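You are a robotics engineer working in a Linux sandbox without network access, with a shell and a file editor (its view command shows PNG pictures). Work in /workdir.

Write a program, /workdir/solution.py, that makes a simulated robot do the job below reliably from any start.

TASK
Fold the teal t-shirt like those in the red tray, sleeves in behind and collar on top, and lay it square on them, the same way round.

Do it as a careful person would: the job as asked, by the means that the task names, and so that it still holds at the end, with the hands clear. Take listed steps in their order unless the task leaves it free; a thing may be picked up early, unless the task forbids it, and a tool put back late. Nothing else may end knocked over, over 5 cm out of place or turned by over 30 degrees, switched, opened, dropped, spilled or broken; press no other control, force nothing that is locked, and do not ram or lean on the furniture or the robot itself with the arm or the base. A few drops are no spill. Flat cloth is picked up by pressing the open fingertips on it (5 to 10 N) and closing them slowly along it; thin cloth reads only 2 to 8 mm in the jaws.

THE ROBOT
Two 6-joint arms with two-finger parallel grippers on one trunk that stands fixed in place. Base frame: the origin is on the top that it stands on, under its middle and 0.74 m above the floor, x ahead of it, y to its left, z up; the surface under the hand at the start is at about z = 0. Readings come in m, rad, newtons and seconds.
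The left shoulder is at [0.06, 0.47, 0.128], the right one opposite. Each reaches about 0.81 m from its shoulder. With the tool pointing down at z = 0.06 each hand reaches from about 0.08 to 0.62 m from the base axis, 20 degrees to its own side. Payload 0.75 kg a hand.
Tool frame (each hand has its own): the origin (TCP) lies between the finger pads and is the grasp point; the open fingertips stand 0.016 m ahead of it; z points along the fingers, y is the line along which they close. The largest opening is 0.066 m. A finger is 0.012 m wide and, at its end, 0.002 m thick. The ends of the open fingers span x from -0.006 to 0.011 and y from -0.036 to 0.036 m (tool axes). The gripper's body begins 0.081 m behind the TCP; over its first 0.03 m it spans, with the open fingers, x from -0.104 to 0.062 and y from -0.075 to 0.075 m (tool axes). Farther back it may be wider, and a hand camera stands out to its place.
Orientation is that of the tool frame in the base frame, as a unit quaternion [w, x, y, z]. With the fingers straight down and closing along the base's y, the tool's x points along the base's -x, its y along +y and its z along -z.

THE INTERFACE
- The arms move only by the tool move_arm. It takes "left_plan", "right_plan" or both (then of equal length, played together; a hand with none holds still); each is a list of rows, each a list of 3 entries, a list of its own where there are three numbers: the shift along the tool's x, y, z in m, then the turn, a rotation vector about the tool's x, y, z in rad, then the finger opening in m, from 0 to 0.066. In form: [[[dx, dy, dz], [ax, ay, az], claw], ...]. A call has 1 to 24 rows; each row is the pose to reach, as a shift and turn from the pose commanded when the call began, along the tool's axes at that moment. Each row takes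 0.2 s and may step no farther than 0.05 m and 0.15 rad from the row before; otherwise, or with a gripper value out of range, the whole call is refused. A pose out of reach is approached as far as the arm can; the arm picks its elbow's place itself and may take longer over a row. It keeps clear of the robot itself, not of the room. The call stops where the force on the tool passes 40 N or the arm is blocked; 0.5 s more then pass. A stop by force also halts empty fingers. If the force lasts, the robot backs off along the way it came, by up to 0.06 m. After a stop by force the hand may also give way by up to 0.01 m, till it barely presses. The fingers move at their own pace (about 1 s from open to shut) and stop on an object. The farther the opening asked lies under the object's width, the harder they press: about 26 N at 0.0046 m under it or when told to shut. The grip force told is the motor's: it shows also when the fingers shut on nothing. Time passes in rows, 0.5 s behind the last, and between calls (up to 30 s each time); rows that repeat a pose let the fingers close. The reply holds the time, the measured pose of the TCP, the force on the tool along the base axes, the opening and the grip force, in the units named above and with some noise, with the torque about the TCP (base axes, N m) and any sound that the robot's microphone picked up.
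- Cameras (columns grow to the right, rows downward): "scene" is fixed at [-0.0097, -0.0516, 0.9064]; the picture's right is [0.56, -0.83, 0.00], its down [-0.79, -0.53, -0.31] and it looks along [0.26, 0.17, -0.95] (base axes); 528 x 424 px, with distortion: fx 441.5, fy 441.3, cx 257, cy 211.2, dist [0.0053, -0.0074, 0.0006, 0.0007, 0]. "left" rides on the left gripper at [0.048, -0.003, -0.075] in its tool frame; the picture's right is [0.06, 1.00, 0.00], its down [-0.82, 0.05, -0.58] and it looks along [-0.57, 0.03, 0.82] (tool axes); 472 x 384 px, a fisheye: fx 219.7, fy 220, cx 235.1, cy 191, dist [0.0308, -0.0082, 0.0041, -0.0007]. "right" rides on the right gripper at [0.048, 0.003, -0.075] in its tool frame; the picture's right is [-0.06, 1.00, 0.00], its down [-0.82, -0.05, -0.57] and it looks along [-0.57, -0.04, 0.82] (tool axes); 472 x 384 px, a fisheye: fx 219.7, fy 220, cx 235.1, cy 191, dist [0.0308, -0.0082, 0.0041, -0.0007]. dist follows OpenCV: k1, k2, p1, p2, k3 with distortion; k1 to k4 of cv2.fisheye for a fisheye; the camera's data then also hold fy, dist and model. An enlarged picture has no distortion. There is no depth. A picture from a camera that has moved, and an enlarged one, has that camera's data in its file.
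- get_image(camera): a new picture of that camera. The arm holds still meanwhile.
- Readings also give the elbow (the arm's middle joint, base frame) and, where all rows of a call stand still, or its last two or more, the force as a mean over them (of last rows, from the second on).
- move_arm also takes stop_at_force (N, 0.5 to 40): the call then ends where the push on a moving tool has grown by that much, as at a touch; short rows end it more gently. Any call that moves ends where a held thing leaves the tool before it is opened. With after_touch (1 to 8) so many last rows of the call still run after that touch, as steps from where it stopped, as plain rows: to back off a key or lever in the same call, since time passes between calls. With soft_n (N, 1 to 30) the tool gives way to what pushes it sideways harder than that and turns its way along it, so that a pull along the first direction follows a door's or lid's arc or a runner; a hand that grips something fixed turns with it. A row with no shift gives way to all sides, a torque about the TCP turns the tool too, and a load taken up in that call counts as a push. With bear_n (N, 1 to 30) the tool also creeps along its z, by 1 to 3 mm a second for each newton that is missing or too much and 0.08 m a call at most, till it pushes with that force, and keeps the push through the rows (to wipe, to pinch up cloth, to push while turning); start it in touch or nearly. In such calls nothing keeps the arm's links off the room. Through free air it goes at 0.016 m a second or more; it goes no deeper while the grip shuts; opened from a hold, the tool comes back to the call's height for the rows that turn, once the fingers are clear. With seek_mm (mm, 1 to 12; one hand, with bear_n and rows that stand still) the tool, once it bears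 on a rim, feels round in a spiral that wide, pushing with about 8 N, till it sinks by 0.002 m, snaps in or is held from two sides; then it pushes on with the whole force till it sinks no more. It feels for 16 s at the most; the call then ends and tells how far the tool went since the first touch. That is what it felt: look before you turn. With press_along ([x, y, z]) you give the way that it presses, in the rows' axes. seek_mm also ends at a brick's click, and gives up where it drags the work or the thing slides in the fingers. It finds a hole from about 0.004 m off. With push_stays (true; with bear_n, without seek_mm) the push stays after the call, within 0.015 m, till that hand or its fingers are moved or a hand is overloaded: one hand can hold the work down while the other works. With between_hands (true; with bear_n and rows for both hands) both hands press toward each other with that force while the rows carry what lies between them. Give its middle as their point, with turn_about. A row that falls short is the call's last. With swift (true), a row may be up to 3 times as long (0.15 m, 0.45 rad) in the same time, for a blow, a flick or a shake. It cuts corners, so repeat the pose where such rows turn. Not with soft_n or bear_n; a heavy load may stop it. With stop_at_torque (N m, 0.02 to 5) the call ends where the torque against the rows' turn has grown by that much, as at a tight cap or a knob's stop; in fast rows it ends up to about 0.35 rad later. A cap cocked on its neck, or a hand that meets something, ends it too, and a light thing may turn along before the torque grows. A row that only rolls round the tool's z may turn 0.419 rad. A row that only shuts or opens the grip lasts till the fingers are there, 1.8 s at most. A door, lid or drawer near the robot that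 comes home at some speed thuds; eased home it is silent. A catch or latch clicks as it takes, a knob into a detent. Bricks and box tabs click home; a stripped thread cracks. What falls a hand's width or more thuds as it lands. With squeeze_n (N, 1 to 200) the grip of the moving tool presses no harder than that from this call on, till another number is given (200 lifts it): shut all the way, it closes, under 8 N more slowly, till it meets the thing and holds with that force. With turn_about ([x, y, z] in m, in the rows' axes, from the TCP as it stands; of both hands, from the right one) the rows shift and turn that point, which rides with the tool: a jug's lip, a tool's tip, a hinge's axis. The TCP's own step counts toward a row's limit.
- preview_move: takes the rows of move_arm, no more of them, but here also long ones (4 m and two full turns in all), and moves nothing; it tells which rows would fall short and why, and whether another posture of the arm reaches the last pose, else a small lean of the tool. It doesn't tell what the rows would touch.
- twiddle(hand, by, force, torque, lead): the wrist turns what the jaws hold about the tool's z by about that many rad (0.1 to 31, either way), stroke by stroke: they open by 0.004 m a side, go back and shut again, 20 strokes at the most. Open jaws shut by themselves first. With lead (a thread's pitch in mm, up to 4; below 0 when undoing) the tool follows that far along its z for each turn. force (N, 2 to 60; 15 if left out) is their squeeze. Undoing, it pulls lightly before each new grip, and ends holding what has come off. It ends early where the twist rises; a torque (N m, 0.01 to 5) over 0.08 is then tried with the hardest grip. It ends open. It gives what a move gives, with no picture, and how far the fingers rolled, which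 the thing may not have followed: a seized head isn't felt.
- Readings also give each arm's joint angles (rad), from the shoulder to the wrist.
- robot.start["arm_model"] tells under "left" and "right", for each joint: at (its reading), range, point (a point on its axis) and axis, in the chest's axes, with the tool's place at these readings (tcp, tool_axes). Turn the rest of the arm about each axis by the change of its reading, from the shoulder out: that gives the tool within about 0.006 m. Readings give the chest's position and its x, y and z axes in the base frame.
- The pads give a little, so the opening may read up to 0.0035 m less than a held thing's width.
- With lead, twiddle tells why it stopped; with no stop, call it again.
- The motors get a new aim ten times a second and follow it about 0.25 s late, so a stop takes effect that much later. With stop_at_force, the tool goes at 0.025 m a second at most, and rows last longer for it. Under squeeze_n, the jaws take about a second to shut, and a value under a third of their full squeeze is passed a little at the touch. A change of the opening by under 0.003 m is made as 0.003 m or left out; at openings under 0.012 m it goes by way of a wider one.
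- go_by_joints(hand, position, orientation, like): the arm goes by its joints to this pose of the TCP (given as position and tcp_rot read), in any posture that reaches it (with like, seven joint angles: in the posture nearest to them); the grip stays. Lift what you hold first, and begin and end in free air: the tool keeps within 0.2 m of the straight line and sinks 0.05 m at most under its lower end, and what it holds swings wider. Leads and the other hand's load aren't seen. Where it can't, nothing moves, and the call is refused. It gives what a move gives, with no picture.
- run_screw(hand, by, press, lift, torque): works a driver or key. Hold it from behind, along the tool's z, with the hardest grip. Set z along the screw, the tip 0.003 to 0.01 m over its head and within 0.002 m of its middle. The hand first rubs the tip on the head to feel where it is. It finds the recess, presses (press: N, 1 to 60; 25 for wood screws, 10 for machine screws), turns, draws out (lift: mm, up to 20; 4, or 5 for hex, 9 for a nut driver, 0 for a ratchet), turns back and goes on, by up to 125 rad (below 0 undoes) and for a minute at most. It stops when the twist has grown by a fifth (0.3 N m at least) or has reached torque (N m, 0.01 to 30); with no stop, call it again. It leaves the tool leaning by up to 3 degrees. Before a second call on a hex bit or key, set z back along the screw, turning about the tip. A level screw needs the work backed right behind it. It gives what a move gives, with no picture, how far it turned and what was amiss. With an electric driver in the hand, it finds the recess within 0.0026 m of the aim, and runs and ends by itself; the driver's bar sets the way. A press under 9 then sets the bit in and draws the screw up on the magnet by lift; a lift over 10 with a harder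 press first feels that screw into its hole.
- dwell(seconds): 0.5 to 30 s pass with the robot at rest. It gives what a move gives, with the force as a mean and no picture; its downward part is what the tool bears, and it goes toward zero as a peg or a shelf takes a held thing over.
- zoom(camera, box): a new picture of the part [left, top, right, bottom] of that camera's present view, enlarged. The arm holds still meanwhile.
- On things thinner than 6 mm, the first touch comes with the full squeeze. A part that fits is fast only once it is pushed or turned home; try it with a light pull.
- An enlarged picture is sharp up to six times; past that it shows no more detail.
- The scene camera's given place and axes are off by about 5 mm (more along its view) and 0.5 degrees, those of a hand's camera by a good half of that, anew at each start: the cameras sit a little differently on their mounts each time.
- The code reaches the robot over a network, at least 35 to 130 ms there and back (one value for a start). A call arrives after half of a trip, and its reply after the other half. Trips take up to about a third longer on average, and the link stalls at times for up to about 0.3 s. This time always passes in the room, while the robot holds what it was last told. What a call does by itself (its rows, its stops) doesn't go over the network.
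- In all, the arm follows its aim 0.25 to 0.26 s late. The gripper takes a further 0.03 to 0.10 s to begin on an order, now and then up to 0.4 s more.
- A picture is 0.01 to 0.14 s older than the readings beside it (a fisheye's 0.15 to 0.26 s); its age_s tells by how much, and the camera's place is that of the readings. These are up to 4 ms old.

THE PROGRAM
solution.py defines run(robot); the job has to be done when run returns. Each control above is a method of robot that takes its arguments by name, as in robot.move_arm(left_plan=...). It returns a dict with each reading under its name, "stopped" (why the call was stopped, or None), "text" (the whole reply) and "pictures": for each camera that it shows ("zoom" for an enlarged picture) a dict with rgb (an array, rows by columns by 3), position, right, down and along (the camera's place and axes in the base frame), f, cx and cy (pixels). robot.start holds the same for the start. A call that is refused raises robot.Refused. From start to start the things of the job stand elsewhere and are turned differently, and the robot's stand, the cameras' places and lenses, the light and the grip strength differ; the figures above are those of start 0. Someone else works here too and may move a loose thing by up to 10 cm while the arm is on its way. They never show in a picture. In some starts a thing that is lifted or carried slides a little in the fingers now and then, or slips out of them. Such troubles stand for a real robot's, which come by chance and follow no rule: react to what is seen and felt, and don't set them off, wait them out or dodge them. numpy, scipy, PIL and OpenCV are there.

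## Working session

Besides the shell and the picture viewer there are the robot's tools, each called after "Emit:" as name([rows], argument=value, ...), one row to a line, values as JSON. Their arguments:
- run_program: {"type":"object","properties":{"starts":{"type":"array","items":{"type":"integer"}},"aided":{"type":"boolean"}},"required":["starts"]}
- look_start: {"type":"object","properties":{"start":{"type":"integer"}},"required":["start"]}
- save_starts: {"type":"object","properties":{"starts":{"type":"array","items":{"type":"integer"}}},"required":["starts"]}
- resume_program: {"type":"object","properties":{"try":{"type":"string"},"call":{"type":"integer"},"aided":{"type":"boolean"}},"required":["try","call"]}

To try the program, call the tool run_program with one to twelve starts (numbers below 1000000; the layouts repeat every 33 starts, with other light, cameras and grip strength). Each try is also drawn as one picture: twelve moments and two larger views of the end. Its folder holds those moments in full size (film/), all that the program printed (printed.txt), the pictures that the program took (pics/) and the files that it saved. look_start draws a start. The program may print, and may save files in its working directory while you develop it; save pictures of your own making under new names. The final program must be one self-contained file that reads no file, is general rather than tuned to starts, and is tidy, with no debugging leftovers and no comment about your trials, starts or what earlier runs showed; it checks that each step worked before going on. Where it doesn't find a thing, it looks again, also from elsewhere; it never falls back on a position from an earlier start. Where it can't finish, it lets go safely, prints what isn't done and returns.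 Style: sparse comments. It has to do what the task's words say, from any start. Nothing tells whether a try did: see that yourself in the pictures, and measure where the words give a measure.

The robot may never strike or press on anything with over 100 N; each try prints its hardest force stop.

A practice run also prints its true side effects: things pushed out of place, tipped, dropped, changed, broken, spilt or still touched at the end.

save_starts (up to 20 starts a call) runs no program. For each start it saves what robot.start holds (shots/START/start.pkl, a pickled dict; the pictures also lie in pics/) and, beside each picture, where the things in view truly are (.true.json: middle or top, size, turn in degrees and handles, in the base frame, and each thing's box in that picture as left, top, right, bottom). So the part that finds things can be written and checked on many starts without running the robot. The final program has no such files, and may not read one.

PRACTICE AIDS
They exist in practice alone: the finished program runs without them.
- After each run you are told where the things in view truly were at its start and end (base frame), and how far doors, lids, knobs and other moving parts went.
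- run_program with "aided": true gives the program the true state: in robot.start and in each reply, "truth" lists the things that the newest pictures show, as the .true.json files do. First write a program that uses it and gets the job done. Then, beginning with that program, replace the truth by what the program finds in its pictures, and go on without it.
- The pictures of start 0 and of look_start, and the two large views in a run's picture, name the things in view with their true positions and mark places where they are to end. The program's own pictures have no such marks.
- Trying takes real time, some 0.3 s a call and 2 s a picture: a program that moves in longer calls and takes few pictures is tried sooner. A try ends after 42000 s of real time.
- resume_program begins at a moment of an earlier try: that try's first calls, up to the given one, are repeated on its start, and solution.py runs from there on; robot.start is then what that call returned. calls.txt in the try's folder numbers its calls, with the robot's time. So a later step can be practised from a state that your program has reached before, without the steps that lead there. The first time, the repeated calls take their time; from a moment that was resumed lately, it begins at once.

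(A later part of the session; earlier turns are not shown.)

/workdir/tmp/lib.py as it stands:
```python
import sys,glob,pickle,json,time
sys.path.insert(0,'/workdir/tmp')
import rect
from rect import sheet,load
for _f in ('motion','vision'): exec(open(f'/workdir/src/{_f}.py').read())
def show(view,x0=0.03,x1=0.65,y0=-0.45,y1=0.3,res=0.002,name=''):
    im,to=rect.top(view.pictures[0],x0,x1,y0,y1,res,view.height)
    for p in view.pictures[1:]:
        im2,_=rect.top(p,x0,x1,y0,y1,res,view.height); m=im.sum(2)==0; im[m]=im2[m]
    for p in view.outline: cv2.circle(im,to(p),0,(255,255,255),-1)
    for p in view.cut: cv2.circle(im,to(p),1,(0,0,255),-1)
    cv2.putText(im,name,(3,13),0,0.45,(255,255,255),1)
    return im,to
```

```bash
cd /workdir; cat src/vision.py src/tray.py
```

```text
CELL = 0.002
GRID_START = np.array([-0.1, -0.64])
GRID = GRID_START + CELL * np.stack(np.meshgrid(np.arange(440), np.arange(640), indexing="ij"), axis=-1)

# Half of the shirt's outline from the hem's middle to the neck: across, then up.
PATTERN = np.array([[0, 0], [0.158, 0], [0.159, 0.255], [0.204, 0.252], [0.245, 0.336],
                    [0.128, 0.397], [0.06, 0.424], [0.05, 0.436], [0.025, 0.427], [0, 0.425]])
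HALF, LENGTH = PATTERN[1, 0], PATTERN[-1, 1]
CORNERS = np.array([[1, 1], [1, -1], [-1, -1], [-1, 1]]) / 2


class Frame:
    """A place and direction on the table, with coordinates across (to the left) and up."""

    def __init__(self, origin, turn):
        self.origin, self.turn = np.asarray(origin, float), turn
        self.up, self.across = along(turn), along(turn + np.pi / 2)

    def point(self, p):
        return self.origin + np.asarray(p, float) @ np.array([self.across, self.up])

    def local(self, p):
        return (np.asarray(p, float) - self.origin) @ np.array([self.across, self.up]).T


def pixels(picture, points):
    d = points - picture["position"]
    x, y, z = d @ picture["right"], d @ picture["down"], d @ picture["along"]
    k = picture.get("dist")
    if picture.get("model") == "fisheye":
        r = np.hypot(x, y) + 1e-9
        t = np.arctan2(r, z)
        scale = np.where(t < 1.1, t * np.polyval([*k[3::-1], 1], t * t) / r, 1e3)
    else:
        scale = 1 / np.maximum(z, 1e-3)
        if k is not None:
            scale = scale * np.polyval([k[1], k[0], 1], np.minimum((x * x + y * y) * scale ** 2, 1))
    return ((picture["cx"] + picture["f"] * x * scale).astype(np.float32),
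            (picture["cy"] + picture.get("fy", picture["f"]) * y * scale).astype(np.float32))


def project(picture, layer, points, height):
    u, v = pixels(picture, np.concatenate([points, np.full(points.shape[:-1] + (1,), height)], axis=-1))
    return cv2.remap(layer.astype(np.float32), u, v, cv2.INTER_LINEAR)


def opened(mask, size):
    return cv2.morphologyEx(mask.astype(np.uint8), cv2.MORPH_OPEN, np.ones((size, size))) > 0


def grown(mask, size):
    return cv2.dilate(mask.astype(np.uint8), cv2.getStructuringElement(cv2.MORPH_ELLIPSE, (size, size))) > 0


def fingers(picture):
    """Where the fingers lie in a hand's picture."""
    rows, columns = np.indices(picture["rgb"].shape[:2])
    if "opening" not in picture:
        return rows < 0
    outward = np.abs(columns - picture["cx"]) - 1170 * picture["opening"]
    return (rows > picture["cy"] - 60 + 0.2 * outward) & (outward > 0.12 * (rows - picture["cy"]) - 6)


def colours(picture):
    """Masks of the picture: teal, red, yellow, and what the robot's own dark parts don't hide."""
    if "masks" not in picture:
        r, g, b = np.moveaxis(np.log(cv2.GaussianBlur(picture["rgb"].astype(np.float32), (0, 0), 0.8) + 4), -1, 0)
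        cool, blue = g - r, b - g
        teal = opened((cool > 0.15) & (cool - blue > 0.2) & (blue > -0.25) & (g > np.log(24)), 2)
        hidden = opened(~teal & (g < np.log(125)) & ((cool + blue > -0.16) | (g < np.log(22))), 5)
        picture["masks"] = {"teal": teal, "seen": (teal | ~grown(hidden, 5)) & ~fingers(picture),
                            "red": opened((cool - 0.8 * blue < -0.18) & (blue > -0.25), 2),
                            "yellow": opened((blue < -0.35) & (cool > 0.05 + 0.3 * blue), 2)}
    return picture["masks"]


def signs(picture, points, height, colour="teal"):
    """Over points at a height: 1 where the colour is, -1 where it isn't, 0 where that isn't seen."""
    masks = colours(picture)
    return project(picture, masks["seen"] * (2.0 * masks[colour] - 1), points, height)


def sample(raster, points):
    index = (np.asarray(points) - GRID_START) / CELL
    return ndimage.map_coordinates(raster, np.moveaxis(index, -1, 0), order=1, mode="nearest")


def largest(mask):
    labels, count = ndimage.label(mask)
    return labels == 1 + np.argmax(np.bincount(labels.ravel(), minlength=2)[1:]) if count else mask


def shift_to_match(raster, picture, spot, height, spread, limit):
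    """How far the picture shows the raster's teal shape around spot shifted; None if they don't agree."""
    inner, outer = int(2.2 * spread / CELL), int(limit / CELL)
    steps = np.arange(-inner - outer, inner + outer + 1) * CELL
    offsets = np.stack(np.meshgrid(steps, steps, indexing="ij"), axis=-1)
    middle = offsets[outer:-outer, outer:-outer]
    wanted = (sample(raster, spot + middle) * np.exp(-(middle ** 2).sum(-1) / (2 * spread ** 2))).astype(np.float32)
    seen = signs(picture, spot + offsets, height)
    overlap = cv2.matchTemplate(np.abs(seen), np.abs(wanted), cv2.TM_CCORR) / np.abs(wanted).sum()
    agreement = cv2.matchTemplate(seen, wanted, cv2.TM_CCORR) / np.abs(wanted).sum() / (overlap + 0.01)
    shifts = offsets[inner:-inner, inner:-inner]
    best = np.unravel_index(np.argmax(agreement - 0.06 * (shifts ** 2).sum(-1) / limit ** 2), agreement.shape)
    log('  aim', spot, shifts[best], round(float(agreement[best]), 2), round(float(overlap[best]), 2))  #DEV
    if overlap[best] < 0.15:
        return np.zeros(2)
    return shifts[best] if agreement[best] > 0.55 else None


def turned(picture, turn):
    rot = Rotation.from_rotvec(turn)
    return dict(picture, **{axis: rot.apply(picture[axis]) for axis in ("right", "down", "along")})


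class View:
    """The table from above, put together from pictures."""

    def __init__(self, picture, height=0.004):
        self.height, self.pictures = height, [picture]
        self.teal = signs(picture, GRID, height)
        self.trace()

    def add(self, picture):
        """Fills unseen parts from a hand's picture, whose aim is first matched to what is known."""
        border = grown(self.shape, 31) & grown(~self.shape, 31) & (np.abs(self.teal) > 0.9)
        if border.sum() > 300:
            points, known = GRID[border][None, ::5], self.teal[border][::5]
            masks = colours(picture)
            layer = masks["seen"] * (2.0 * masks["teal"] - 1)
            turn = np.zeros(3)
            for blur in (8, 2):
                soft, seen = (cv2.GaussianBlur(m.astype(np.float32), (0, 0), blur) for m in (layer, masks["seen"]))

                def mismatch(t):
                    camera = turned(picture, t)
                    cover = project(camera, seen, points, self.height)[0]
                    return (t @ t - project(camera, soft, points, self.height)[0] @ known / (cover.sum() + 20))

                turn = minimize(mismatch, turn, method="Nelder-Mead", options={
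                    "initial_simplex": turn + np.r_[np.zeros((1, 3)), np.eye(3) * blur * 0.005],
                    "xatol": 1e-3, "fatol": 1e-3}).x
            picture = turned(picture, turn)
        self.pictures.append(picture)
        self.teal = np.clip(self.teal + 2 * (1 - np.abs(self.teal)) * signs(picture, GRID, self.height), -1, 1)
        self.trace()

    def trace(self):
        self.shape = ndimage.binary_fill_holes(largest(opened(self.teal > 0.05, 2)))
        self.cloth = GRID[self.shape]
        self.area = len(self.cloth) * CELL ** 2
        unseen = opened(~self.shape & (self.teal > -0.5), 3)
        self.sign = np.where(self.shape, 1, np.where(unseen, 0, -1)).astype(np.float32)
        rim = self.shape & grown(~self.shape, 3)
        self.cut = GRID[rim & grown(unseen, 5)]
        self.outline = GRID[rim]
        mask = self.shape.astype(np.uint8)
        self.depth = CELL * np.where(self.shape, cv2.distanceTransform(mask, cv2.DIST_L2, 5) - 0.5,
                                     0.5 - cv2.distanceTransform(1 - mask, cv2.DIST_L2, 5))

    def layer(self, pick):
        """pick(picture) over the table, from the first picture that sees each place."""
        out, todo = np.zeros(self.shape.shape, np.float32), np.ones(self.shape.shape, bool)
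        for picture in self.pictures:
            here = todo & (project(picture, colours(picture)["seen"], GRID, self.height) > 0.9)
            out[here] = project(picture, pick(picture), GRID, self.height)[here]
            todo &= ~here
        return out

    def edge(self, start, direction):
        """Where the way from start along direction leaves the cloth."""
        way = start + np.arange(0, 0.5, 0.001)[:, None] * direction
        return way[np.argmax(sample(self.depth, way) < 0)]


def stitches(corners, pitch=0.008):
    """Points along a half outline and its mirror image."""
    points = np.concatenate([np.linspace(a, b, int(np.linalg.norm(b - a) / pitch) + 1, endpoint=False)
                             for a, b in zip(corners[:-1], corners[1:])])
    return np.r_[points, points * [-1, 1]]


HEM_PART = stitches(np.r_[PATTERN[:2], [[HALF, 0.17]]])
TOP_PART = stitches(PATTERN[5:])


def misfit(view, frame, points):
    return np.abs(sample(view.depth, frame.point(points)))


def fit(view, frame, points):
    found = least_squares(lambda q: sample(view.depth, Frame(q[:2], q[2]).point(points)),
                          [*frame.origin, frame.turn], loss="cauchy", f_scale=0.003,
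                          x_scale=[0.01, 0.01, 0.05], max_nfev=25)
    return Frame(found.x[:2], found.x[2])


def follow(old, frame, new, guess):
    """Where the frame on the old view's cloth lies in the new view, and the share of the outline that bears it out."""
    points = new.outline[sample(1.0 * grown(new.sign == 0, 9), new.outline) == 0]

    def moved(q):
        return Frame(guess.point(q[:2]), guess.turn + q[2])

    def misses(q):
        return np.r_[sample(old.depth, frame.point(moved(q).local(points))), q * [0.5, 0.5, 0.05]]

    q = np.zeros(3)
    for scale in (0.008, 0.003):
        q = least_squares(misses, q, loss="cauchy", f_scale=scale, x_scale=[0.01, 0.01, 0.1], max_nfev=20).x
    return moved(q), np.sum(np.abs(misses(q)[:-3]) < 0.004) / len(old.outline)


def find_hem(view):
    """The shirt's frame from its hem and sides, and the share of them that the outline shows."""
    contour = max(cv2.findContours(view.shape.astype(np.uint8), cv2.RETR_EXTERNAL, cv2.CHAIN_APPROX_NONE)[0], key=len)
    corners = GRID_START + CELL * cv2.approxPolyDP(cv2.convexHull(contour), 0.006 / CELL, True)[:, 0, ::-1]
    middle = view.cloth.mean(axis=0)
    guesses = []
    for a in corners:
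        for b in corners:
            frame = Frame((a + b) / 2, angle(b - a) - np.pi / 2)
            if abs(np.linalg.norm(b - a) - 2 * HALF) < 0.06 and frame.local(middle)[1] > 0:
                guesses.append((np.minimum(misfit(view, frame, HEM_PART), 0.03).mean(), frame))
    best = None, 0.0
    for _, frame in sorted(guesses, key=lambda guess: guess[0])[:4]:
        frame = fit(view, frame, HEM_PART)
        share = np.mean(np.exp(-(misfit(view, frame, HEM_PART) / 0.012) ** 2))
        if share > best[1]:
            best = frame, share
    return best


def bottom_edge(view, frame):
    """A frame on the edge that hung lowest before the cloth was laid along the frame, if it may be a wavy hem."""
    left, right = (view.outline[np.argmax(frame.local(view.outline) @ [side, -1])] for side in (1, -1))
    edge, width = Frame((left + right) / 2, angle(left - right) - np.pi / 2), np.linalg.norm(left - right)
    straight = np.abs(sample(view.depth, np.linspace(left, right, 30))).max() < 0.026
    sides = sample(view.depth, edge.point([(side * width / 2, up) for side in (1, -1) for up in (0.04, 0.08, 0.12)]))
    return edge if straight and np.abs(sides - 0.012).max() < 0.033 and 0.21 < width < 0.34 and edge.up @ frame.up > 0.95 else None


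def find_ends(view):
    """The two points of the outline that lie farthest apart."""
    hull = cv2.convexHull(view.outline.astype(np.float32))[:, 0].astype(float)
    far = np.linalg.norm(hull[:, None] - hull, axis=-1)
    return hull[list(np.unravel_index(np.argmax(far), far.shape))]


def find_sleeves(view, frame):
    return [view.outline[np.argmax(frame.local(view.outline) @ [side, 0.3])] for side in (1, -1)]


def find_corners(view, frame):
    """The corner that hung lowest before the cloth was laid along the frame, and the point farthest from it."""
    low = view.outline[np.argmin(view.outline @ frame.up)]
    return low, view.outline[np.argmax(np.linalg.norm(view.outline - low, axis=1))]


def nearest(points, p):
    return points[np.argmin(np.linalg.norm(points - p, axis=1))]


def beyond(frame, size, points):
    """How far the points lie outside the rectangle of that size around the frame's origin."""
    return (np.abs(frame.local(points)) - np.asarray(size) / 2).max(axis=-1)


def rectangle(outline, turn):
    """The rectangle that most of the outline follows: its middle's frame, and its width and length."""
    span = np.percentile(Frame((0, 0), turn).local(outline), [5, 95], axis=0)
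    guess = [*Frame((0, 0), turn).point(span.mean(axis=0)), turn, *(span[1] - span[0])]
    q = least_squares(lambda q: beyond(Frame(q[:2], q[2]), q[3:], outline), guess, loss="soft_l1",
                      f_scale=0.004, x_scale=[0.01, 0.01, 0.05, 0.01, 0.01], max_nfev=40).x
    return Frame(q[:2], q[2]), q[3:]


TRAY, RIM = np.array([0.245, 0.29]), 0.012
PILE, PILE_TOP = np.array([0.189, 0.225]), 0.046


def rim_points(picture):
    """The tray's outer edge, where the picture shows it against the table."""
    red = signs(picture, GRID, RIM, "red")
    shape = largest(grown(opened(red > 0.05, 2), 45)) & (red > 0.05)
    if shape.sum() < 100:
        return np.zeros((0, 2))
    hull = cv2.convexHull(np.argwhere(shape)[:, ::-1].astype(np.int32))
    inside = cv2.fillConvexPoly(np.zeros(shape.shape, np.uint8), hull, 1) > 0
    cloth = (signs(picture, GRID, RIM, "yellow") > 0) | (signs(picture, GRID, RIM) > 0)
    clear = ~shape & grown(~inside, 5) & (red < -0.05) & ~grown(cloth, 3)
    return GRID[shape & grown(clear, 3) & ~grown(opened(np.abs(red) < 0.05, 2), 7)]


def adjusted(picture, error):
    """The picture with its camera's usual errors of turn and place applied so many times."""
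    turn = (0.05 if "opening" in picture else 0.009) * error[:3]
    return dict(turned(picture, turn), position=picture["position"] + 0.005 * error[3:])


def fit_tray(pictures):
    """The tray's frame (either way round), the first picture put right, and the rim's share that it shows."""
    rims = [rim_points(picture) for picture in pictures]
    if len(rims[0]) < 100:
        return None, pictures[0], 0.0
    axes = [np.array([picture[axis] for axis in ("right", "down", "along")]) for picture in pictures]
    rays = [(np.c_[rim, np.full(len(rim), RIM)] - picture["position"]) @ axis.T
            for rim, picture, axis in zip(rims, pictures, axes)]

    def gaps(q, i):
        camera = adjusted(pictures[i], q[3 + 6 * i:9 + 6 * i])
        ray = rays[i] @ np.array([camera[axis] for axis in ("right", "down", "along")])
        points = camera["position"][:2] + ray[:, :2] * (RIM - camera["position"][2]) / ray[:, 2:]
        return beyond(Frame(q[:2], q[2]), TRAY - CELL, points)

    def solve(q, reach):
        def misses(q):
            rim = [np.arctan(gaps(q, i) / reach) * min(reach, 0.01) / 0.003 for i in range(len(q) // 6)]
            return np.concatenate(rim + [q[3:]])
        return least_squares(misses, q, x_scale=np.r_[0.01, 0.01, 0.05, np.ones(len(q) - 3)], max_nfev=30)

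    boxes = [cv2.minAreaRect(rim.astype(np.float32)) for rim in rims if len(rim) >= 100]
    guesses = [np.r_[middle, np.radians(turn + quarter), np.zeros(6)] for middle, _, turn in boxes for quarter in (0, 90)]
    fits = [solve(np.r_[solve(q, 0.01).x, np.zeros(6)], 0.015) for q in guesses]
    q = solve(min(fits, key=lambda found: found.cost).x, 0.003).x
    share = np.sum(np.abs(gaps(q, 0)) < 0.003) * CELL / (1.8 * TRAY.sum())
    log('  tray', q[:2], np.degrees(q[2]).round(1), q[3:], [len(rim) for rim in rims], round(share, 2))  #DEV
    return Frame(q[:2], q[2]), adjusted(pictures[0], q[3:9]), share


def tray_in(picture, guess):
    """The tray's frame as this one picture shows it."""
    rim = rim_points(picture)
    q = least_squares(lambda q: np.r_[beyond(Frame(q[:2], q[2]), TRAY - CELL, rim), 0.3 * (q[:2] - guess.origin)],
                      [*guess.origin, guess.turn], loss="soft_l1", f_scale=0.002, x_scale=[0.01, 0.01, 0.05]).x
    return Frame(q[:2], q[2])


def pile_in(picture, guess):
    """The frame of the pile's top shirt, or that of the tray if the picture doesn't show all of that shirt."""
    tray = tray_in(picture, guess)
    yellow = (signs(picture, GRID, PILE_TOP - 0.004, "yellow") > 0.05) & (beyond(tray, TRAY, GRID) < 0.01)
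    shape = ndimage.binary_fill_holes(largest(opened(yellow, 3)))
    if not shape.any():
        return tray
    top, size = rectangle(GRID[shape & grown(~shape, 3)], tray.turn)
    return top if np.abs(size + 0.02 - PILE).max() < 0.013 else tray


def creases(picture, frame, height, reach=0.13):
    """Points in the frame, and how much darker each is than its surroundings."""
    steps = np.arange(-reach, reach, CELL)
    points = np.stack(np.meshgrid(steps, steps, indexing="ij"), axis=-1)
    light = project(picture, np.log(picture["rgb"].sum(axis=-1) + 12.0), frame.point(points), height)
    light = cv2.GaussianBlur(light, (0, 0), 0.8)
    return points, cv2.morphologyEx(light, cv2.MORPH_BLACKHAT, cv2.getStructuringElement(cv2.MORPH_ELLIPSE, (9, 9)))


def neckline(picture, frame, height):
    """How clearly a front neckline shows at the frame's upper end."""
    points, dark = creases(picture, frame, height)
    turns = np.linspace(-1.15, 1.15, 21)
    best = 0.0
    for across in np.arange(-0.024, 0.025, 0.002):
        for up in np.arange(0.07, 0.115, 0.002):
            arc = np.c_[across + 0.056 * np.sin(turns), up - 0.058 * np.cos(turns)]
            line = ndimage.map_coordinates(dark, ((arc - points[0, 0]) / CELL).T, order=1)
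            best = max(best, np.mean(np.sort(line)[:15]))
    return best
```

```bash
cd /workdir; cat src/hands.py; ls; ls tmp/*.py; cat tmp/placed.py
```

```text
SIDE = {"left": 1, "right": -1}
PARK = {"left": (0.25, 0.48, 0.2), "right": (0.25, -0.52, 0.2)}
LOOKOUTS = np.array([[0.34, 0.3], [0.25, -0.25], [0.36, 0.0], [0.42, -0.3], [0.2, 0.15]])


class Setback(Exception):
    """A step went wrong, and the work has to begin again."""


class Missed(Setback):
    """The fingers did not get the cloth, and the step can be tried again."""


def nearer(p):
    return "left" if p[1] > 0 else "right"


class Hands(Arms):
    doubted = False

    def picture(self, camera):
        reply = self.robot.get_image(camera=camera)
        picture = dict(reply["pictures"][camera])
        if camera in HANDS:
            picture["opening"] = self.width(camera)
        keep(self, dict(reply, pictures={camera: picture}), camera)  #DEV
        return picture

    def go(self, ways, step=0.047):
        if not self.move(ways, step):
            raise Setback("an arm was stopped on its way")

    def rise(self, hand, height):
        return at(self.aim[hand], max(self.aim[hand][2], height)), None, None

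    def park(self, hands=HANDS):
        for hand in self.astray & set(hands):
            self.astray.discard(hand)
            self.move({hand: [self.rise(hand, 0.22)]})
            self.reset(hand, PARK[hand], upright(0))
        ways = {}
        for hand in hands:
            if np.linalg.norm(self.aim[hand] - PARK[hand]) > 0.02:
                # A stretched arm sheds its lean early, or its wrist would pass through the straight.
                stretched = np.linalg.norm(self.aim[hand][:2] - SHOULDER[hand][:2]) > 0.6
                ways[hand] = [(self.rise(hand, 0.13)[0], upright(yaw_of(self.rot[hand])) if stretched else None, None),
                              (PARK[hand], upright(0), None)]
        if ways and self.move(ways):
            # Rows add up from the last command, so one that fell short would leave a lasting error.
            for hand in ways:
                self.reset(hand, PARK[hand], upright(0))

    def peer(self, spot, height=0.3):
        """A picture from the nearer hand's camera, looking down on spot past the fingers."""
        hand = nearer(spot)
        self.park([other for other in HANDS if other != hand])
        yaw = heading(hand, spot)
        place = at(spot - 0.01 * along(yaw), height)
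        rot = reaching(hand, place, upright(yaw))
        place[:2] -= height * rot[:2, 2] / -rot[2, 2] * 0.6
        self.move({hand: [self.rise(hand, 0.15), (place, upright(yaw), 0.066)]})
        return self.picture(hand)

    def survey(self, height):
        """The whole shirt from above; the hands' cameras add what the scene camera doesn't show."""
        self.park()
        view, lookouts = View(self.picture("scene"), height), list(LOOKOUTS)
        while view.area < 0.003:
            if not lookouts:
                raise Setback("the teal shirt was not found")
            view = View(self.peer(lookouts.pop(0)), height)
        for _ in range(3):
            if len(view.cut) < 8:
                break
            spot = nearest(view.cut, view.cut.mean(axis=0))
            view.add(self.peer(spot + 0.03 * unit(spot - view.cloth.mean(axis=0))))
        return view

    def pinch(self, view, spots, opening, floor=0.0, clear=0.08, lean=0.0, tilt=(0, 0, 0)):
        """Pinches the cloth at each hand's (spot, closing line); gives how far the hands saw the spots shifted."""
        rots = {hand: pinch_pose(hand, *spots[hand], lean, tilt) for hand in spots}
        if any(rot is None for rot in rots.values()):
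            raise Missed("the cloth is out of reach")
        self.park([hand for hand in HANDS if hand not in spots])
        tips = {hand: spots[hand][0] for hand in spots}

        def tcp(hand, height):
            return at(tips[hand], floor + height) - rots[hand] @ TIP

        def press(hands):
            give = {hand: min(0.008, 10 / stiffness(hand, tips[hand])) for hand in hands}
            self.move({hand: [(tcp(hand, 0.012), None, None), (tcp(hand, 0.003 - give[hand]), None, None)]
                       for hand in hands}, step=0.015)
            eased = {}
            for hand in hands:
                held, force = self.place(hand)[2] - self.aim[hand][2], np.linalg.norm(self.force(hand))
                if force > 25 and held > 0:
                    eased[hand] = held * (1 - 13 / force)
                elif not -0.0015 < held - give[hand] < 8 / stiffness(hand, tips[hand]):
                    eased[hand] = held - give[hand] - 0.001
            if eased:
                self.move({hand: [(self.aim[hand] + [0, 0, rise], None, None)] for hand, rise in eased.items()})
            self.grip(hands, 0.0)

        if not self.move({hand: [self.rise(hand, floor + clear + 0.02), (tcp(hand, clear), rots[hand], opening),
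                                 (tcp(hand, 0.022 + 2 * (view.height - floor)), None, None)] for hand in spots}):
            raise Missed("an arm was stopped on its way to the cloth")
        shifts = {hand: shift_to_match(view.sign, self.picture(hand), tips[hand], view.height, 0.022, 0.036)
                  for hand in spots}
        self.doubted = not self.doubted and any(shift is None for shift in shifts.values())
        if self.doubted:
            raise Missed("the cloth is not where it was seen")
        for hand in spots:
            shifts[hand] = np.zeros(2) if shifts[hand] is None else shifts[hand]
            # The soft joints trail sideways as they did on the way, and give outward under the press.
            out, lag = along(heading(hand, tips[hand])), (self.place(hand) - self.aim[hand])[:2]
            tips[hand] = tips[hand] + shifts[hand] - 0.6 * (lag - out * (lag @ out)) - 0.004 * out
        press(spots)
        empty = [hand for hand in spots if not self.holding([hand])]
        if empty:
            self.move({hand: [(tcp(hand, 0.02), rots[hand], None)] for hand in empty})
            self.grip(empty, min(opening + 0.008, 0.066))
            for hand in empty:
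                around = view.cloth - spots[hand][0]
                tips[hand] = tips[hand] + 0.008 * unit(around[np.linalg.norm(around, axis=1) < 0.035].sum(axis=0))
            press(empty)
        if not self.holding(spots):
            raise Missed("the fingers shut on nothing")
        log('  got', *[self.reached(hand) - spots[hand][0] - shifts[hand] for hand in spots])  #DEV
        return np.mean(list(shifts.values()), axis=0)

    def holding(self, hands):
        return all(self.width(hand) > 0.0008 and self.reading[hand + "_grip_force"] > 4 for hand in hands)

    def tip(self, hand):
        return self.aim[hand] + self.rot[hand] @ TIP

    def reached(self, hand):
        return (self.place(hand) + self.facing(hand) @ TIP)[:2]

    def gap(self):
        return np.linalg.norm(self.reached("left") - self.reached("right"))

    def carry(self, ways, step=0.047):
        """Moves the fingertips through (place, orientation); tells whether they got there with the cloth."""
        rows = {}
        for hand, way in ways.items():
            rot, rows[hand] = self.rot[hand], []
            for place, turn in way:
                rot = rot if turn is None else turn
                rows[hand].append((place - reaching(hand, place - rot @ TIP, rot) @ TIP, rot, None))
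        return self.move(rows, step) and self.holding(ways)

    def grasp_line(self):
        """The direction in which the two hands' line faces, and each hand's yaw against it."""
        facing = angle(self.tip("left") - self.tip("right")) - np.pi / 2
        return wrap(facing), {hand: yaw_of(self.rot[hand]) - facing for hand in HANDS}

    def tow(self, gap, yaws, way, lean=0.0, step=0.047):
        """Carries the cloth with the hands a gap apart through (middle, height, facing, tilt)."""
        ways = {hand: [] for hand in HANDS}
        for hand in HANDS:
            ahead = heading(hand, self.aim[hand])
            yaw = ahead + wrap(self.grasp_line()[0] + yaws[hand] - ahead) - self.grasp_line()[0]
            for middle, height, facing, tilt in way:
                across = along(facing + np.pi / 2)
                place = middle + SIDE[hand] * gap / 2 * across
                ahead = heading(hand, place)
                rot = upright(np.clip(facing + yaw, ahead - 2.3, ahead + 2.3), lean)
                ways[hand].append((at(place, height), spin(tilt * at(across, 0)) @ rot))
        if not self.carry(ways, step):
            raise Setback("the cloth slipped or an arm was stopped")

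    def release(self, hands, opening=0.024, back=0.04, lift=0.0):
        """Opens the fingers and draws them out of the cloth."""
        self.grip(hands, opening)
        self.move({hand: [(self.aim[hand] + [0, 0, lift] - back * self.rot[hand][:, 2], None, None)]
                   for hand in hands}, step=0.025)
build.sh
exp
old
pics
runs
shots
solution.py
src
start0
tmp
tmp/a.py
tmp/ends.py
tmp/fake.py
tmp/folded.py
tmp/judge.py
tmp/lib.py
tmp/mont.py
tmp/mt.py
tmp/park.py
tmp/pile.py
tmp/pk.py
tmp/placed.py
tmp/rect.py
tmp/seq.py
tmp/sh.py
tmp/stiff.py
tmp/t1.py
tmp/t2.py
tmp/t3.py
tmp/t4.py
tmp/t_bot.py
tmp/t_bot2.py
tmp/t_edge.py
tmp/t_flat.py
tmp/t_fov.py
tmp/t_grip.py
tmp/t_len.py
tmp/t_pile.py
tmp/t_plate.py
tmp/t_rim.py
tmp/t_rim2.py
tmp/t_rim3.py
tmp/t_side.py
tmp/t_start.py
tmp/t_steer.py
tmp/t_sun.py
# first zoom after each placement, in the pile frame that the program used
exec(open('/workdir/tmp/lib.py').read()); log=lambda *a:None
exec(open('/workdir/src/tray.py').read()); import re
ims=[]
for pat in sys.argv[1:]:
  for d in sorted(glob.glob('/workdir/runs/'+pat)):
    L=[l for l in open(d+'/log.txt') if 'TEXT' not in l]
    for i,l in enumerate(L):
        if 'INSPECT' in l and any('steer' in x for x in L[max(i-22,0):i]):
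            z=[x for x in L[i:i+8] if 'Zend' in x]
            if not z: continue
            n=int(re.search(r'pic(\d+)',z[0])[1]); c,r=load(glob.glob(f'{d}/r{n:03d}_*.pkl')[0]); c=dict(c); c.pop('masks',None)
            b=[x for x in L[:i] if 'Vbundle' in x][-1]; cb,_=load(glob.glob(f"{d}/r{int(re.search(r'pic(.d+)'.replace('.d','[0-9]'),b)[1]):03d}_*.pkl")[0])
            t=[float(x) for x in re.findall(r'-?\d+\.\d*',[x for x in L[:i] if x.startswith('  tray')][-1])[:3]]
            pile=pile_in(dict(cb),Frame(t[:2],np.pi+wrap(np.radians(t[2]),np.pi)))
            st=np.arange(-.17,.17,.0011); P=np.stack(np.meshgrid(-st,-st),-1)*[1,-1]
            im=np.dstack([project(c,c['rgb'][...,k],pile.point(P*[-1,1]),.06) for k in (2,1,0)]).astype(np.uint8).copy()
            to=lambda p:tuple(np.round((np.asarray(p)+.17)/.0011).astype(int).tolist())
            cv2.rectangle(im,to((-.0945,-.1145)),to((.0945,.1145)),(255,255,255),1); cv2.rectangle(im,to((-.1195,-.1395)),to((.1195,.1395)),(0,255,255),1)
            cv2.putText(im,d[-3:],(3,13),0,.45,(255,255,255),1); ims.append(im)
            print(d[-3:],*[x[8:].strip() for x in L[max(i-22,0):i] if 'steer' in x],'=>',l.split('INSPECT')[1].strip()[:-3],sep=' | ')
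sheet(ims,5,'/workdir/tmp/v.png')
```

```bash
cd /workdir; rm -f tmp/v.png; python3 tmp/placed.py '026_*' 2>&1 | cut -c1-260; ls runs | tail -14; ls runs/026_462 | head -20; cat runs/026_477/printed.txt | tail -20
```

```text
462 | -0.085 [-0.004 -0.004] -3.7 share 0.45 | -0.104 [ 0.001 -0.008] 1.6 share 0.54 | => | [ 0.001 -0.005] 3.8 [0.212 0.213] off 0.019 out 0.01
463 | -0.085 [-0.017  0.004] -6.9 share 0.26 | -0.104 [-0.014 -0.007] -3.7 share 0.28 | => | [-0.012 -0.005] -9.9 [0.207 0.209] off 0.037 out 0.012
463 | -0.085 [-0.007  0.   ] 0.4 share 0.38 | -0.104 [-0.004  0.006] 1.8 share 0.46 | => | [-0.     0.008] -5.2 [0.197 0.226] off 0.017 out 0.012
465 | -0.085 [ 0.007 -0.   ] 2.4 share 0.35 | -0.104 [0.003 0.   ] 4.9 share 0.31 | => | [-0.005 -0.002] -0.8 [0.21  0.209] off 0.017 out 0.013
467 | -0.085 [-0.003 -0.003] 0.2 share 0.51 | -0.104 [-0.     0.001] -3.4 share 0.48 | => | [-0.003 -0.002] -0.3 [0.188 0.22 ] off 0.005 out 0.011
470 | -0.085 [0.008 0.002] 2.8 share 0.6 | -0.104 [0.002 0.007] 0.2 share 0.52 | => | [-0.002 -0.   ] 0.6 [0.201 0.224] off 0.009 out 0.013
472 | -0.085 [-0.014  0.047] -0.9 share 0.26 | -0.104 [-0.009  0.   ] -0.9 share 0.35 | => | [-0.008 -0.009] -5.4 [0.206 0.219] off 0.026 out 0.013
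475 | -0.085 [0.016 0.006] 5.3 share 0.54 | -0.104 [0.002 0.004] 4.5 share 0.45 | => | [-0.001  0.003] -3.3 [0.201 0.213] off 0.015 out 0.01
477 | -0.085 [-0.003 -0.003] -3.1 share 0.33 | -0.104 [-0.    -0.005] -0.4 share 0.45 | => | [ 0.006 -0.003] 3.1 [0.209 0.208] off 0.021 out 0.008
478 | -0.085 [0.005 0.01 ] 5.2 share 0.41 | -0.104 [0.001 0.015] 0.6 share 0.38 | => | [-0.006  0.008] -2.6 [0.215 0.222] off 0.024 out 0.014
482 | -0.085 [-0.005  0.003] -0.1 share 0.24 | -0.104 [-0.009  0.008] -3.0 share 0.24 | => | [-0.007 -0.002] -7.7 [0.194 0.216] off 0.023 out 0.011
490 | -0.085 [-0.017  0.005] -2.9 share 0.42 | -0.104 [-0.006  0.009] -4.0 share 0.49 | => | [0.002 0.002] -1.2 [0.19  0.219] off 0.007 out 0.015
025_start457
025_start461
026_start462
026_start463
026_start465
026_start467
026_start469
026_start470
026_start472
026_start475
026_start477
026_start478
026_start482
026_start490ls: cannot access 'runs/026_462': No such file or directory
cat: runs/026_477/printed.txt: No such file or directory
```

View /workdir/tmp/v.png

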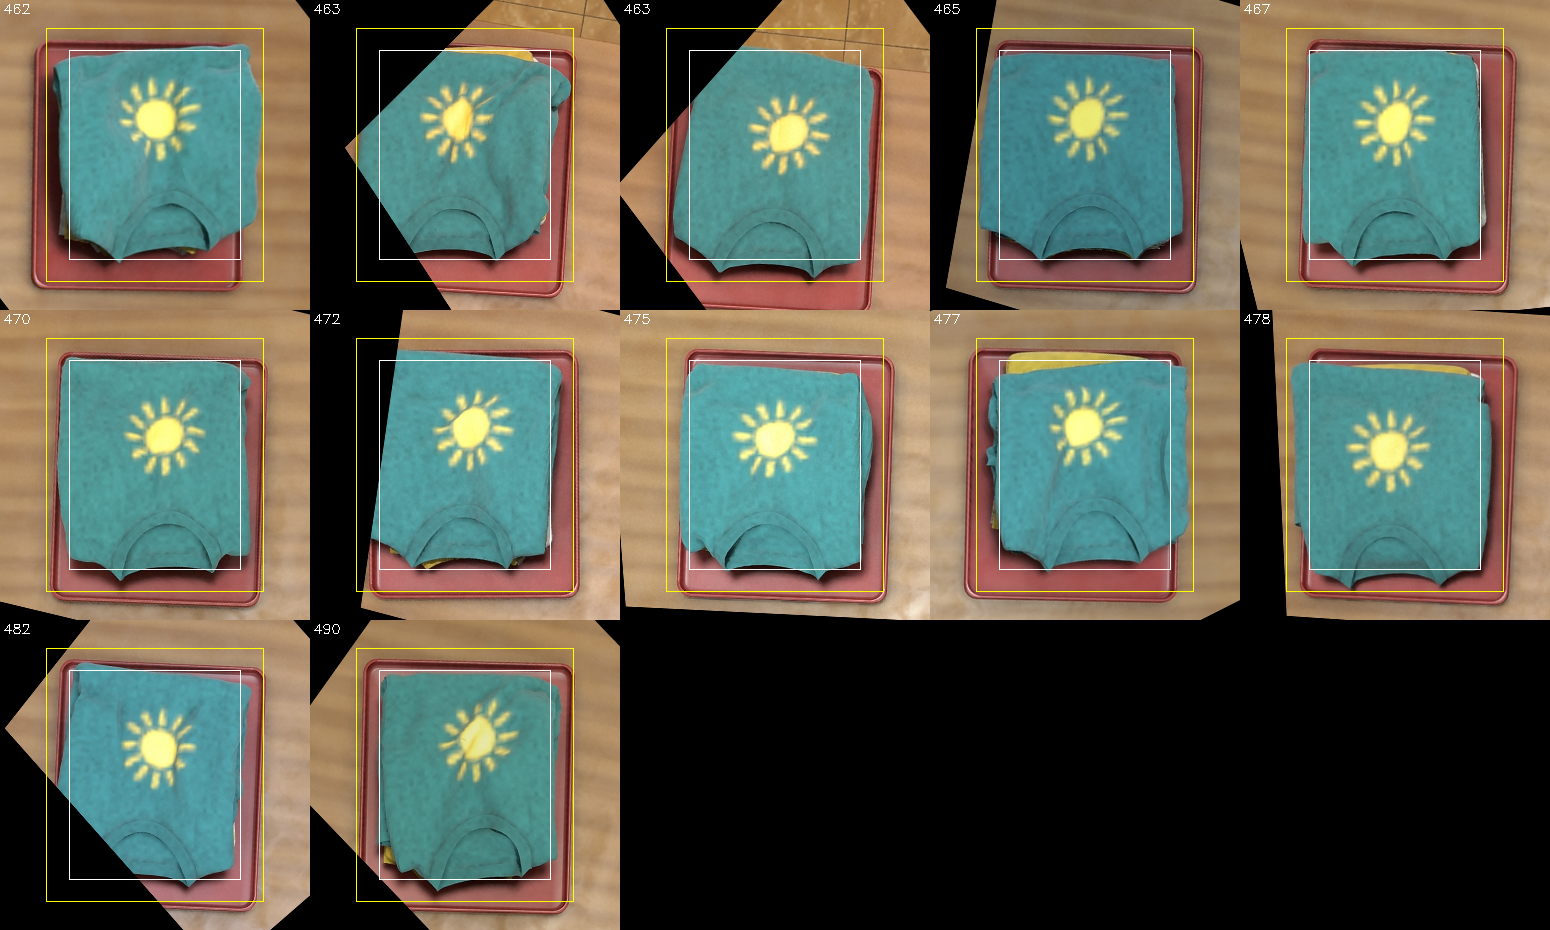

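```bash
cd /workdir; for s in 463 477 478 482 467; do echo == $s; grep -v TEXT runs/026_start$s/log.txt | grep -B1 -A3 'steer' | grep -v pic | cut -c1-210 | head -8; done
```

```text
== 463
  steer -0.085 [-0.017  0.004] -6.9 share 0.26
  mv190 t=246.8 w=3678 n=3  | l [0.406, 0.333, 0.089] e[-6, 0, -5] r1 F[-5, 0, -1] g6.1/16 | r [0.425, 0.181, 0.076] e[-11, 3, -10] r1 F[0, -2, 2] g4.8/14
  steer -0.104 [-0.014 -0.007] -3.7 share 0.28
  mv192 t=247.9 w=3751 n=2  | l [0.422, 0.332, 0.08] e[-7, 1, -6] r1 F[-4, 0, 0] g6.1/16 | r [0.44, 0.183, 0.074] e[-16, 7, -1] r2 F[-6, -5, 8] g4.8/14
  mv193 t=249.0 w=3806 n=1  | l [0.424, 0.332, 0.081] e[-5, 0, -6] r1 F[-3, 0, 1] g30.1/0 | r [0.45, 0.18, 0.079] e[-5, 4, 4] r1 F[0, 3, 9] g28.8/0
  mv194 t=250.2 w=3849 n=3  | l [0.424, 0.333, 0.147] e[-4, 0, -13] r2 F[0, -1, -2] g30.1/0 | r [0.453, 0.17, 0.109] e[-2, -1, -38] r3 F[1, 3, -4] g29.8/0
--
  steer -0.085 [-0.007  0.   ] 0.4 share 0.38
== 477
  steer -0.085 [-0.003 -0.003] -3.1 share 0.33
  mv230 t=357.7 w=5630 n=3  | l [0.424, -0.152, 0.082] e[-6, -2, -7] r1 F[0, -1, 3] g3.9/14 | r [0.426, -0.305, 0.087] e[-6, -1, -6] r1 F[-4, 0, 0] g3.1/14
  steer -0.104 [-0.    -0.005] -0.4 share 0.45
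  mv232 t=359.0 w=5757 n=2  | l [0.44, -0.154, 0.08] e[-8, -4, -2] r1 F[-1, 0, 5] g3.9/15 | r [0.446, -0.305, 0.08] e[-5, 0, -6] r1 F[-5, -1, 0] g3.1/14
  mv233 t=360.6 w=5970 n=1  | l [0.449, -0.149, 0.08] e[1, 1, -2] r1 F[-2, 2, 6] g29.1/0 | r [0.446, -0.305, 0.08] e[-5, 0, -6] r1 F[-1, -1, 0] g30.2/0
  mv234 t=361.9 w=6064 n=3  | l [0.445, -0.145, 0.117] e[-2, 0, -38] r3 F[1, -2, -3] g29.7/0 | r [0.448, -0.307, 0.145] e[-3, 0, -16] r2 F[1, 1, -4] g30.2/0
== 478
  steer -0.085 [0.005 0.01 ] 5.2 share 0.41
  mv140 t=189.7 w=3551 n=3  | l [0.425, 0.273, 0.088] e[-4, 0, -6] r1 F[-5, 0, -1] g5.8/15 | r [0.419, 0.124, 0.082] e[-6, 3, -9] r1 F[0, 0, 2] g6.1/15
  steer -0.104 [0.001 0.015] 0.6 share 0.38
  mv142 t=190.8 w=3630 n=2  | l [0.443, 0.272, 0.081] e[-5, 0, -6] r1 F[-6, 1, 0] g5.8/15 | r [0.433, 0.124, 0.08] e[-9, 4, -4] r1 F[-6, -7, 5] g6.1/15
  mv143 t=193.2 w=3798 n=1  | l [0.444, 0.273, 0.081] e[-4, 0, -6] r1 F[-4, 1, 0] g29.9/0 | r [0.438, 0.122, 0.081] e[-5, 2, -3] r1 F[3, 4, 2] g29.9/0
  mv144 t=194.4 w=3862 n=3  | l [0.444, 0.275, 0.144] e[-4, 0, -17] r2 F[1, 0, -3] g29.9/0 | r [0.439, 0.118, 0.128] e[-3, 1, -29] r3 F[8, 10, 0] g30.3/0
== 482
  steer -0.085 [-0.005  0.003] -0.1 share 0.24
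  mv141 t=202.6 w=3855 n=3  | l [0.422, 0.292, 0.088] e[-3, 1, -6] r1 F[-5, 1, 0] g6.5/20 | r [0.426, 0.139, 0.081] e[-10, 2, -9] r2 F[-7, -9, 3] g6.5/14
  steer -0.104 [-0.009  0.008] -3.0 share 0.24
  mv143 t=203.9 w=3917 n=2  | l [0.44, 0.291, 0.081] e[-4, 0, -5] r1 F[-5, 1, 1] g6.5/20 | r [0.444, 0.142, 0.081] e[-11, 5, -2] r1 F[-4, -3, 5] g6.5/13
  mv144 t=209.9 w=4136 n=1  | l [0.44, 0.291, 0.081] e[-4, 0, -5] r1 F[0, 0, -1] g30.5/0 | r [0.453, 0.139, 0.082] e[-2, 2, 0] r0 F[-1, -1, 6] g30.0/0
  mv145 t=211.4 w=4187 n=3  | l [0.439, 0.294, 0.144] e[-5, 1, -17] r2 F[0, 0, -4] g30.5/0 | r [0.452, 0.134, 0.124] e[-2, 1, -32] r3 F[6, 8, 0] g30.5/0
== 467
  steer -0.085 [-0.003 -0.003] 0.2 share 0.51
  mv259 t=370.8 w=7543 n=3  | l [0.413, 0.289, 0.087] e[-7, 1, -7] r1 F[-4, 0, 0] g5.7/14 | r [0.429, 0.132, 0.079] e[-7, 0, -11] r1 F[-4, -3, 2] g6.3/16
  steer -0.104 [-0.     0.001] -3.4 share 0.48
  mv261 t=372.2 w=7667 n=2  | l [0.428, 0.294, 0.08] e[-7, -1, -6] r2 F[-4, 1, 2] g5.7/14 | r [0.446, 0.14, 0.075] e[-10, 2, -7] r1 F[-5, -6, 5] g6.1/16
  mv262 t=373.8 w=7769 n=1  | l [0.43, 0.296, 0.08] e[-5, 1, -6] r1 F[-1, 2, 1] g29.6/0 | r [0.449, 0.138, 0.077] e[-7, 1, -5] r1 F[0, -1, 3] g29.6/0
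  mv263 t=375.2 w=7833 n=3  | l [0.431, 0.296, 0.145] e[-4, 0, -16] r2 F[0, 0, -3] g29.6/0 | r [0.453, 0.133, 0.118] e[-2, -1, -37] r3 F[2, 3, -3] g30.0/0
```

```bash
cd /workdir; for s in 462 463 465 467 469 470 472 475 477 478 482 490; do echo == $s; grep -v TEXT runs/026_start$s/log.txt | grep -E 'LOOK folded|^drag' | cut -c1-160; grep -v TEXT runs/026_start$s/log.txt | grep -B4 -E '^drag' >/dev/null; grep -E '  edges' runs/026_start$s/log.txt | tail -2;  done; ls runs/026_start477 | grep -v pkl
```

```text
== 462
drag tops [0.418 0.412] gap 0.156 panel [0.009 0.107] 0.00256409694478954
LOOK folded 0.0472 1 bundle [0.267 0.089] 2.6 [0.212 0.224] 0.012 -0.017 0.0049 {}
  edges 1 [0.091 0.094 0.1   0.104 0.106 0.105 0.1  ]
  edges -1 [0.096 0.095 0.095 0.105 0.107 0.104 0.103]
== 463
drag tops [0.421 0.412] gap 0.156 panel [0.023 0.116] -0.04612111601451119
LOOK folded 0.0461 1 bundle [ 0.265 -0.047] -0.8 [0.207 0.222] 0.013 -0.017 0.0049 {}
drag tops [0.424 0.401] gap 0.16298538303864213 panel [-0.011  0.109] 0.028197652438223475
LOOK folded 0.0465 1 bundle [ 0.255 -0.091] 1.1 [0.202 0.229] 0.011 -0.017 0.0043 {}
  edges 1 [0.09  0.095 0.1   0.1   0.098 0.097 0.096]
  edges -1 [0.097 0.096 0.097 0.097 0.097 0.098 0.097]
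== 465
drag tops [0.416 0.405] gap 0.15629068911120886 panel [0.001 0.104] 0.007692155975648873
LOOK folded 0.0438 1 bundle [ 0.253 -0.081] 1.3 [0.203 0.214] 0.013 -0.012 0.0038 {}
  edges 1 [0.085 0.086 0.096 0.103 0.107 0.107 0.104]
  edges -1 [0.088 0.089 0.089 0.099 0.089 0.09  0.091]
== 467
drag tops [0.412 0.395] gap 0.156 panel [0.002 0.098] 0.00256409694478954
LOOK folded 0.0423 1 bundle [ 0.249 -0.087] 0.5 [0.19 0.22] 0.011 -0.011 0.0037 {}
  edges 1 [0.09  0.094 0.098 0.1   0.09  0.087 0.093]
  edges -1 [0.093 0.093 0.095 0.09  0.087 0.092 0.092]
== 469
drag tops [0.413 0.398] gap 0.156 panel [0.008 0.1  ] 0.03588202835315757
LOOK folded 0.0439 1 bundle [0.242 0.092] 2.2 [0.201 0.217] 0.013 -0.018 0.0053 {}
drag tops [0.419 0.415] gap 0.156 panel [0.016 0.103] -0.05123716740341866
LOOK folded 0.0433 1 bundle [0.223 0.095] -1.3 [0.197 0.221] 0.008 -0.021 0.0045 {}
  edges 1 [0.09  0.092 0.098 0.1   0.1   0.1   0.096]
  edges -1 [0.091 0.092 0.097 0.093 0.095 0.097 0.096]
== 470
drag tops [0.417 0.41 ] gap 0.156 panel [-0.011  0.12 ] -0.03844259002118822
LOOK folded 0.0447 1 bundle [ 0.255 -0.098] 2.7 [0.198 0.225] 0.013 -0.017 0.0047 {}
  edges 1 [0.089 0.091 0.096 0.102 0.092 0.097 0.093]
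  edges -1 [0.09  0.092 0.095 0.097 0.096 0.094 0.096]
== 472
drag tops [0.412 0.407] gap 0.15488901970986077 panel [0.007 0.119] -0.017946790889285413
LOOK folded 0.0425 1 bundle [ 0.242 -0.052] 5.5 [0.195 0.218] 0.016 -0.021 0.0053 {}
  edges 1 [0.086 0.091 0.1   0.102 0.1   0.103 0.1  ]
  edges -1 [0.094 0.093 0.094 0.094 0.089 0.087 0.088]
== 475
drag tops [0.418 0.404] gap 0.14799999999999994 panel [-0.011  0.109] -0.005128160174234342
LOOK folded 0.0425 1 bundle [ 0.265 -0.097] -6.7 [0.193 0.218] 0.011 -0.017 0.0047 {}
  edges 1 [0.091 0.095 0.099 0.111 0.109 0.107 0.098]
  edges -1 [0.094 0.094 0.092 0.079 0.079 0.083 0.085]
== 477
drag tops [0.417 0.412] gap 0.156 panel [0.001 0.11 ] 0.035882028353157125
LOOK folded 0.0443 1 bundle [0.25  0.082] -5.3 [0.203 0.218] 0.01 -0.015 0.0051 {}
  edges 1 [0.088 0.091 0.101 0.105 0.104 0.104 0.1  ]
  edges -1 [0.093 0.092 0.092 0.104 0.099 0.098 0.089]
== 478
drag tops [0.418 0.408] gap 0.15000000000000013 panel [-0.009  0.104] -0.02563540852167767
LOOK folded 0.0457 1 bundle [ 0.264 -0.097] 7.5 [0.206 0.224] 0.012 -0.023 0.0061 {}
  edges 1 [0.091 0.092 0.1   0.105 0.1   0.092 0.086]
  edges -1 [0.094 0.093 0.096 0.101 0.094 0.094 0.095]
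== 482
drag tops [0.413 0.401] gap 0.156 panel [0.005 0.112] -0.030759526070469168
LOOK folded 0.0447 1 bundle [ 0.247 -0.073] 3.3 [0.199 0.224] 0.011 -0.014 0.0054 {}
  edges 1 [0.092 0.093 0.096 0.1   0.104 0.106 0.103]
  edges -1 [0.094 0.092 0.095 0.1   0.091 0.091 0.091]
== 490
drag tops [0.422 0.405] gap 0.14200000000000002 panel [0.002 0.104] -0.030759526070469168
LOOK folded 0.0429 1 bundle [ 0.241 -0.085] -7.4 [0.192 0.225] 0.01 -0.018 0.0061 {}
  edges 1 [0.091 0.094 0.101 0.106 0.104 0.1   0.091]
  edges -1 [0.092 0.095 0.095 0.089 0.082 0.079 0.082]
calls.txt
film
film.png
log.txt
pics
printed.txt
solution.py
```

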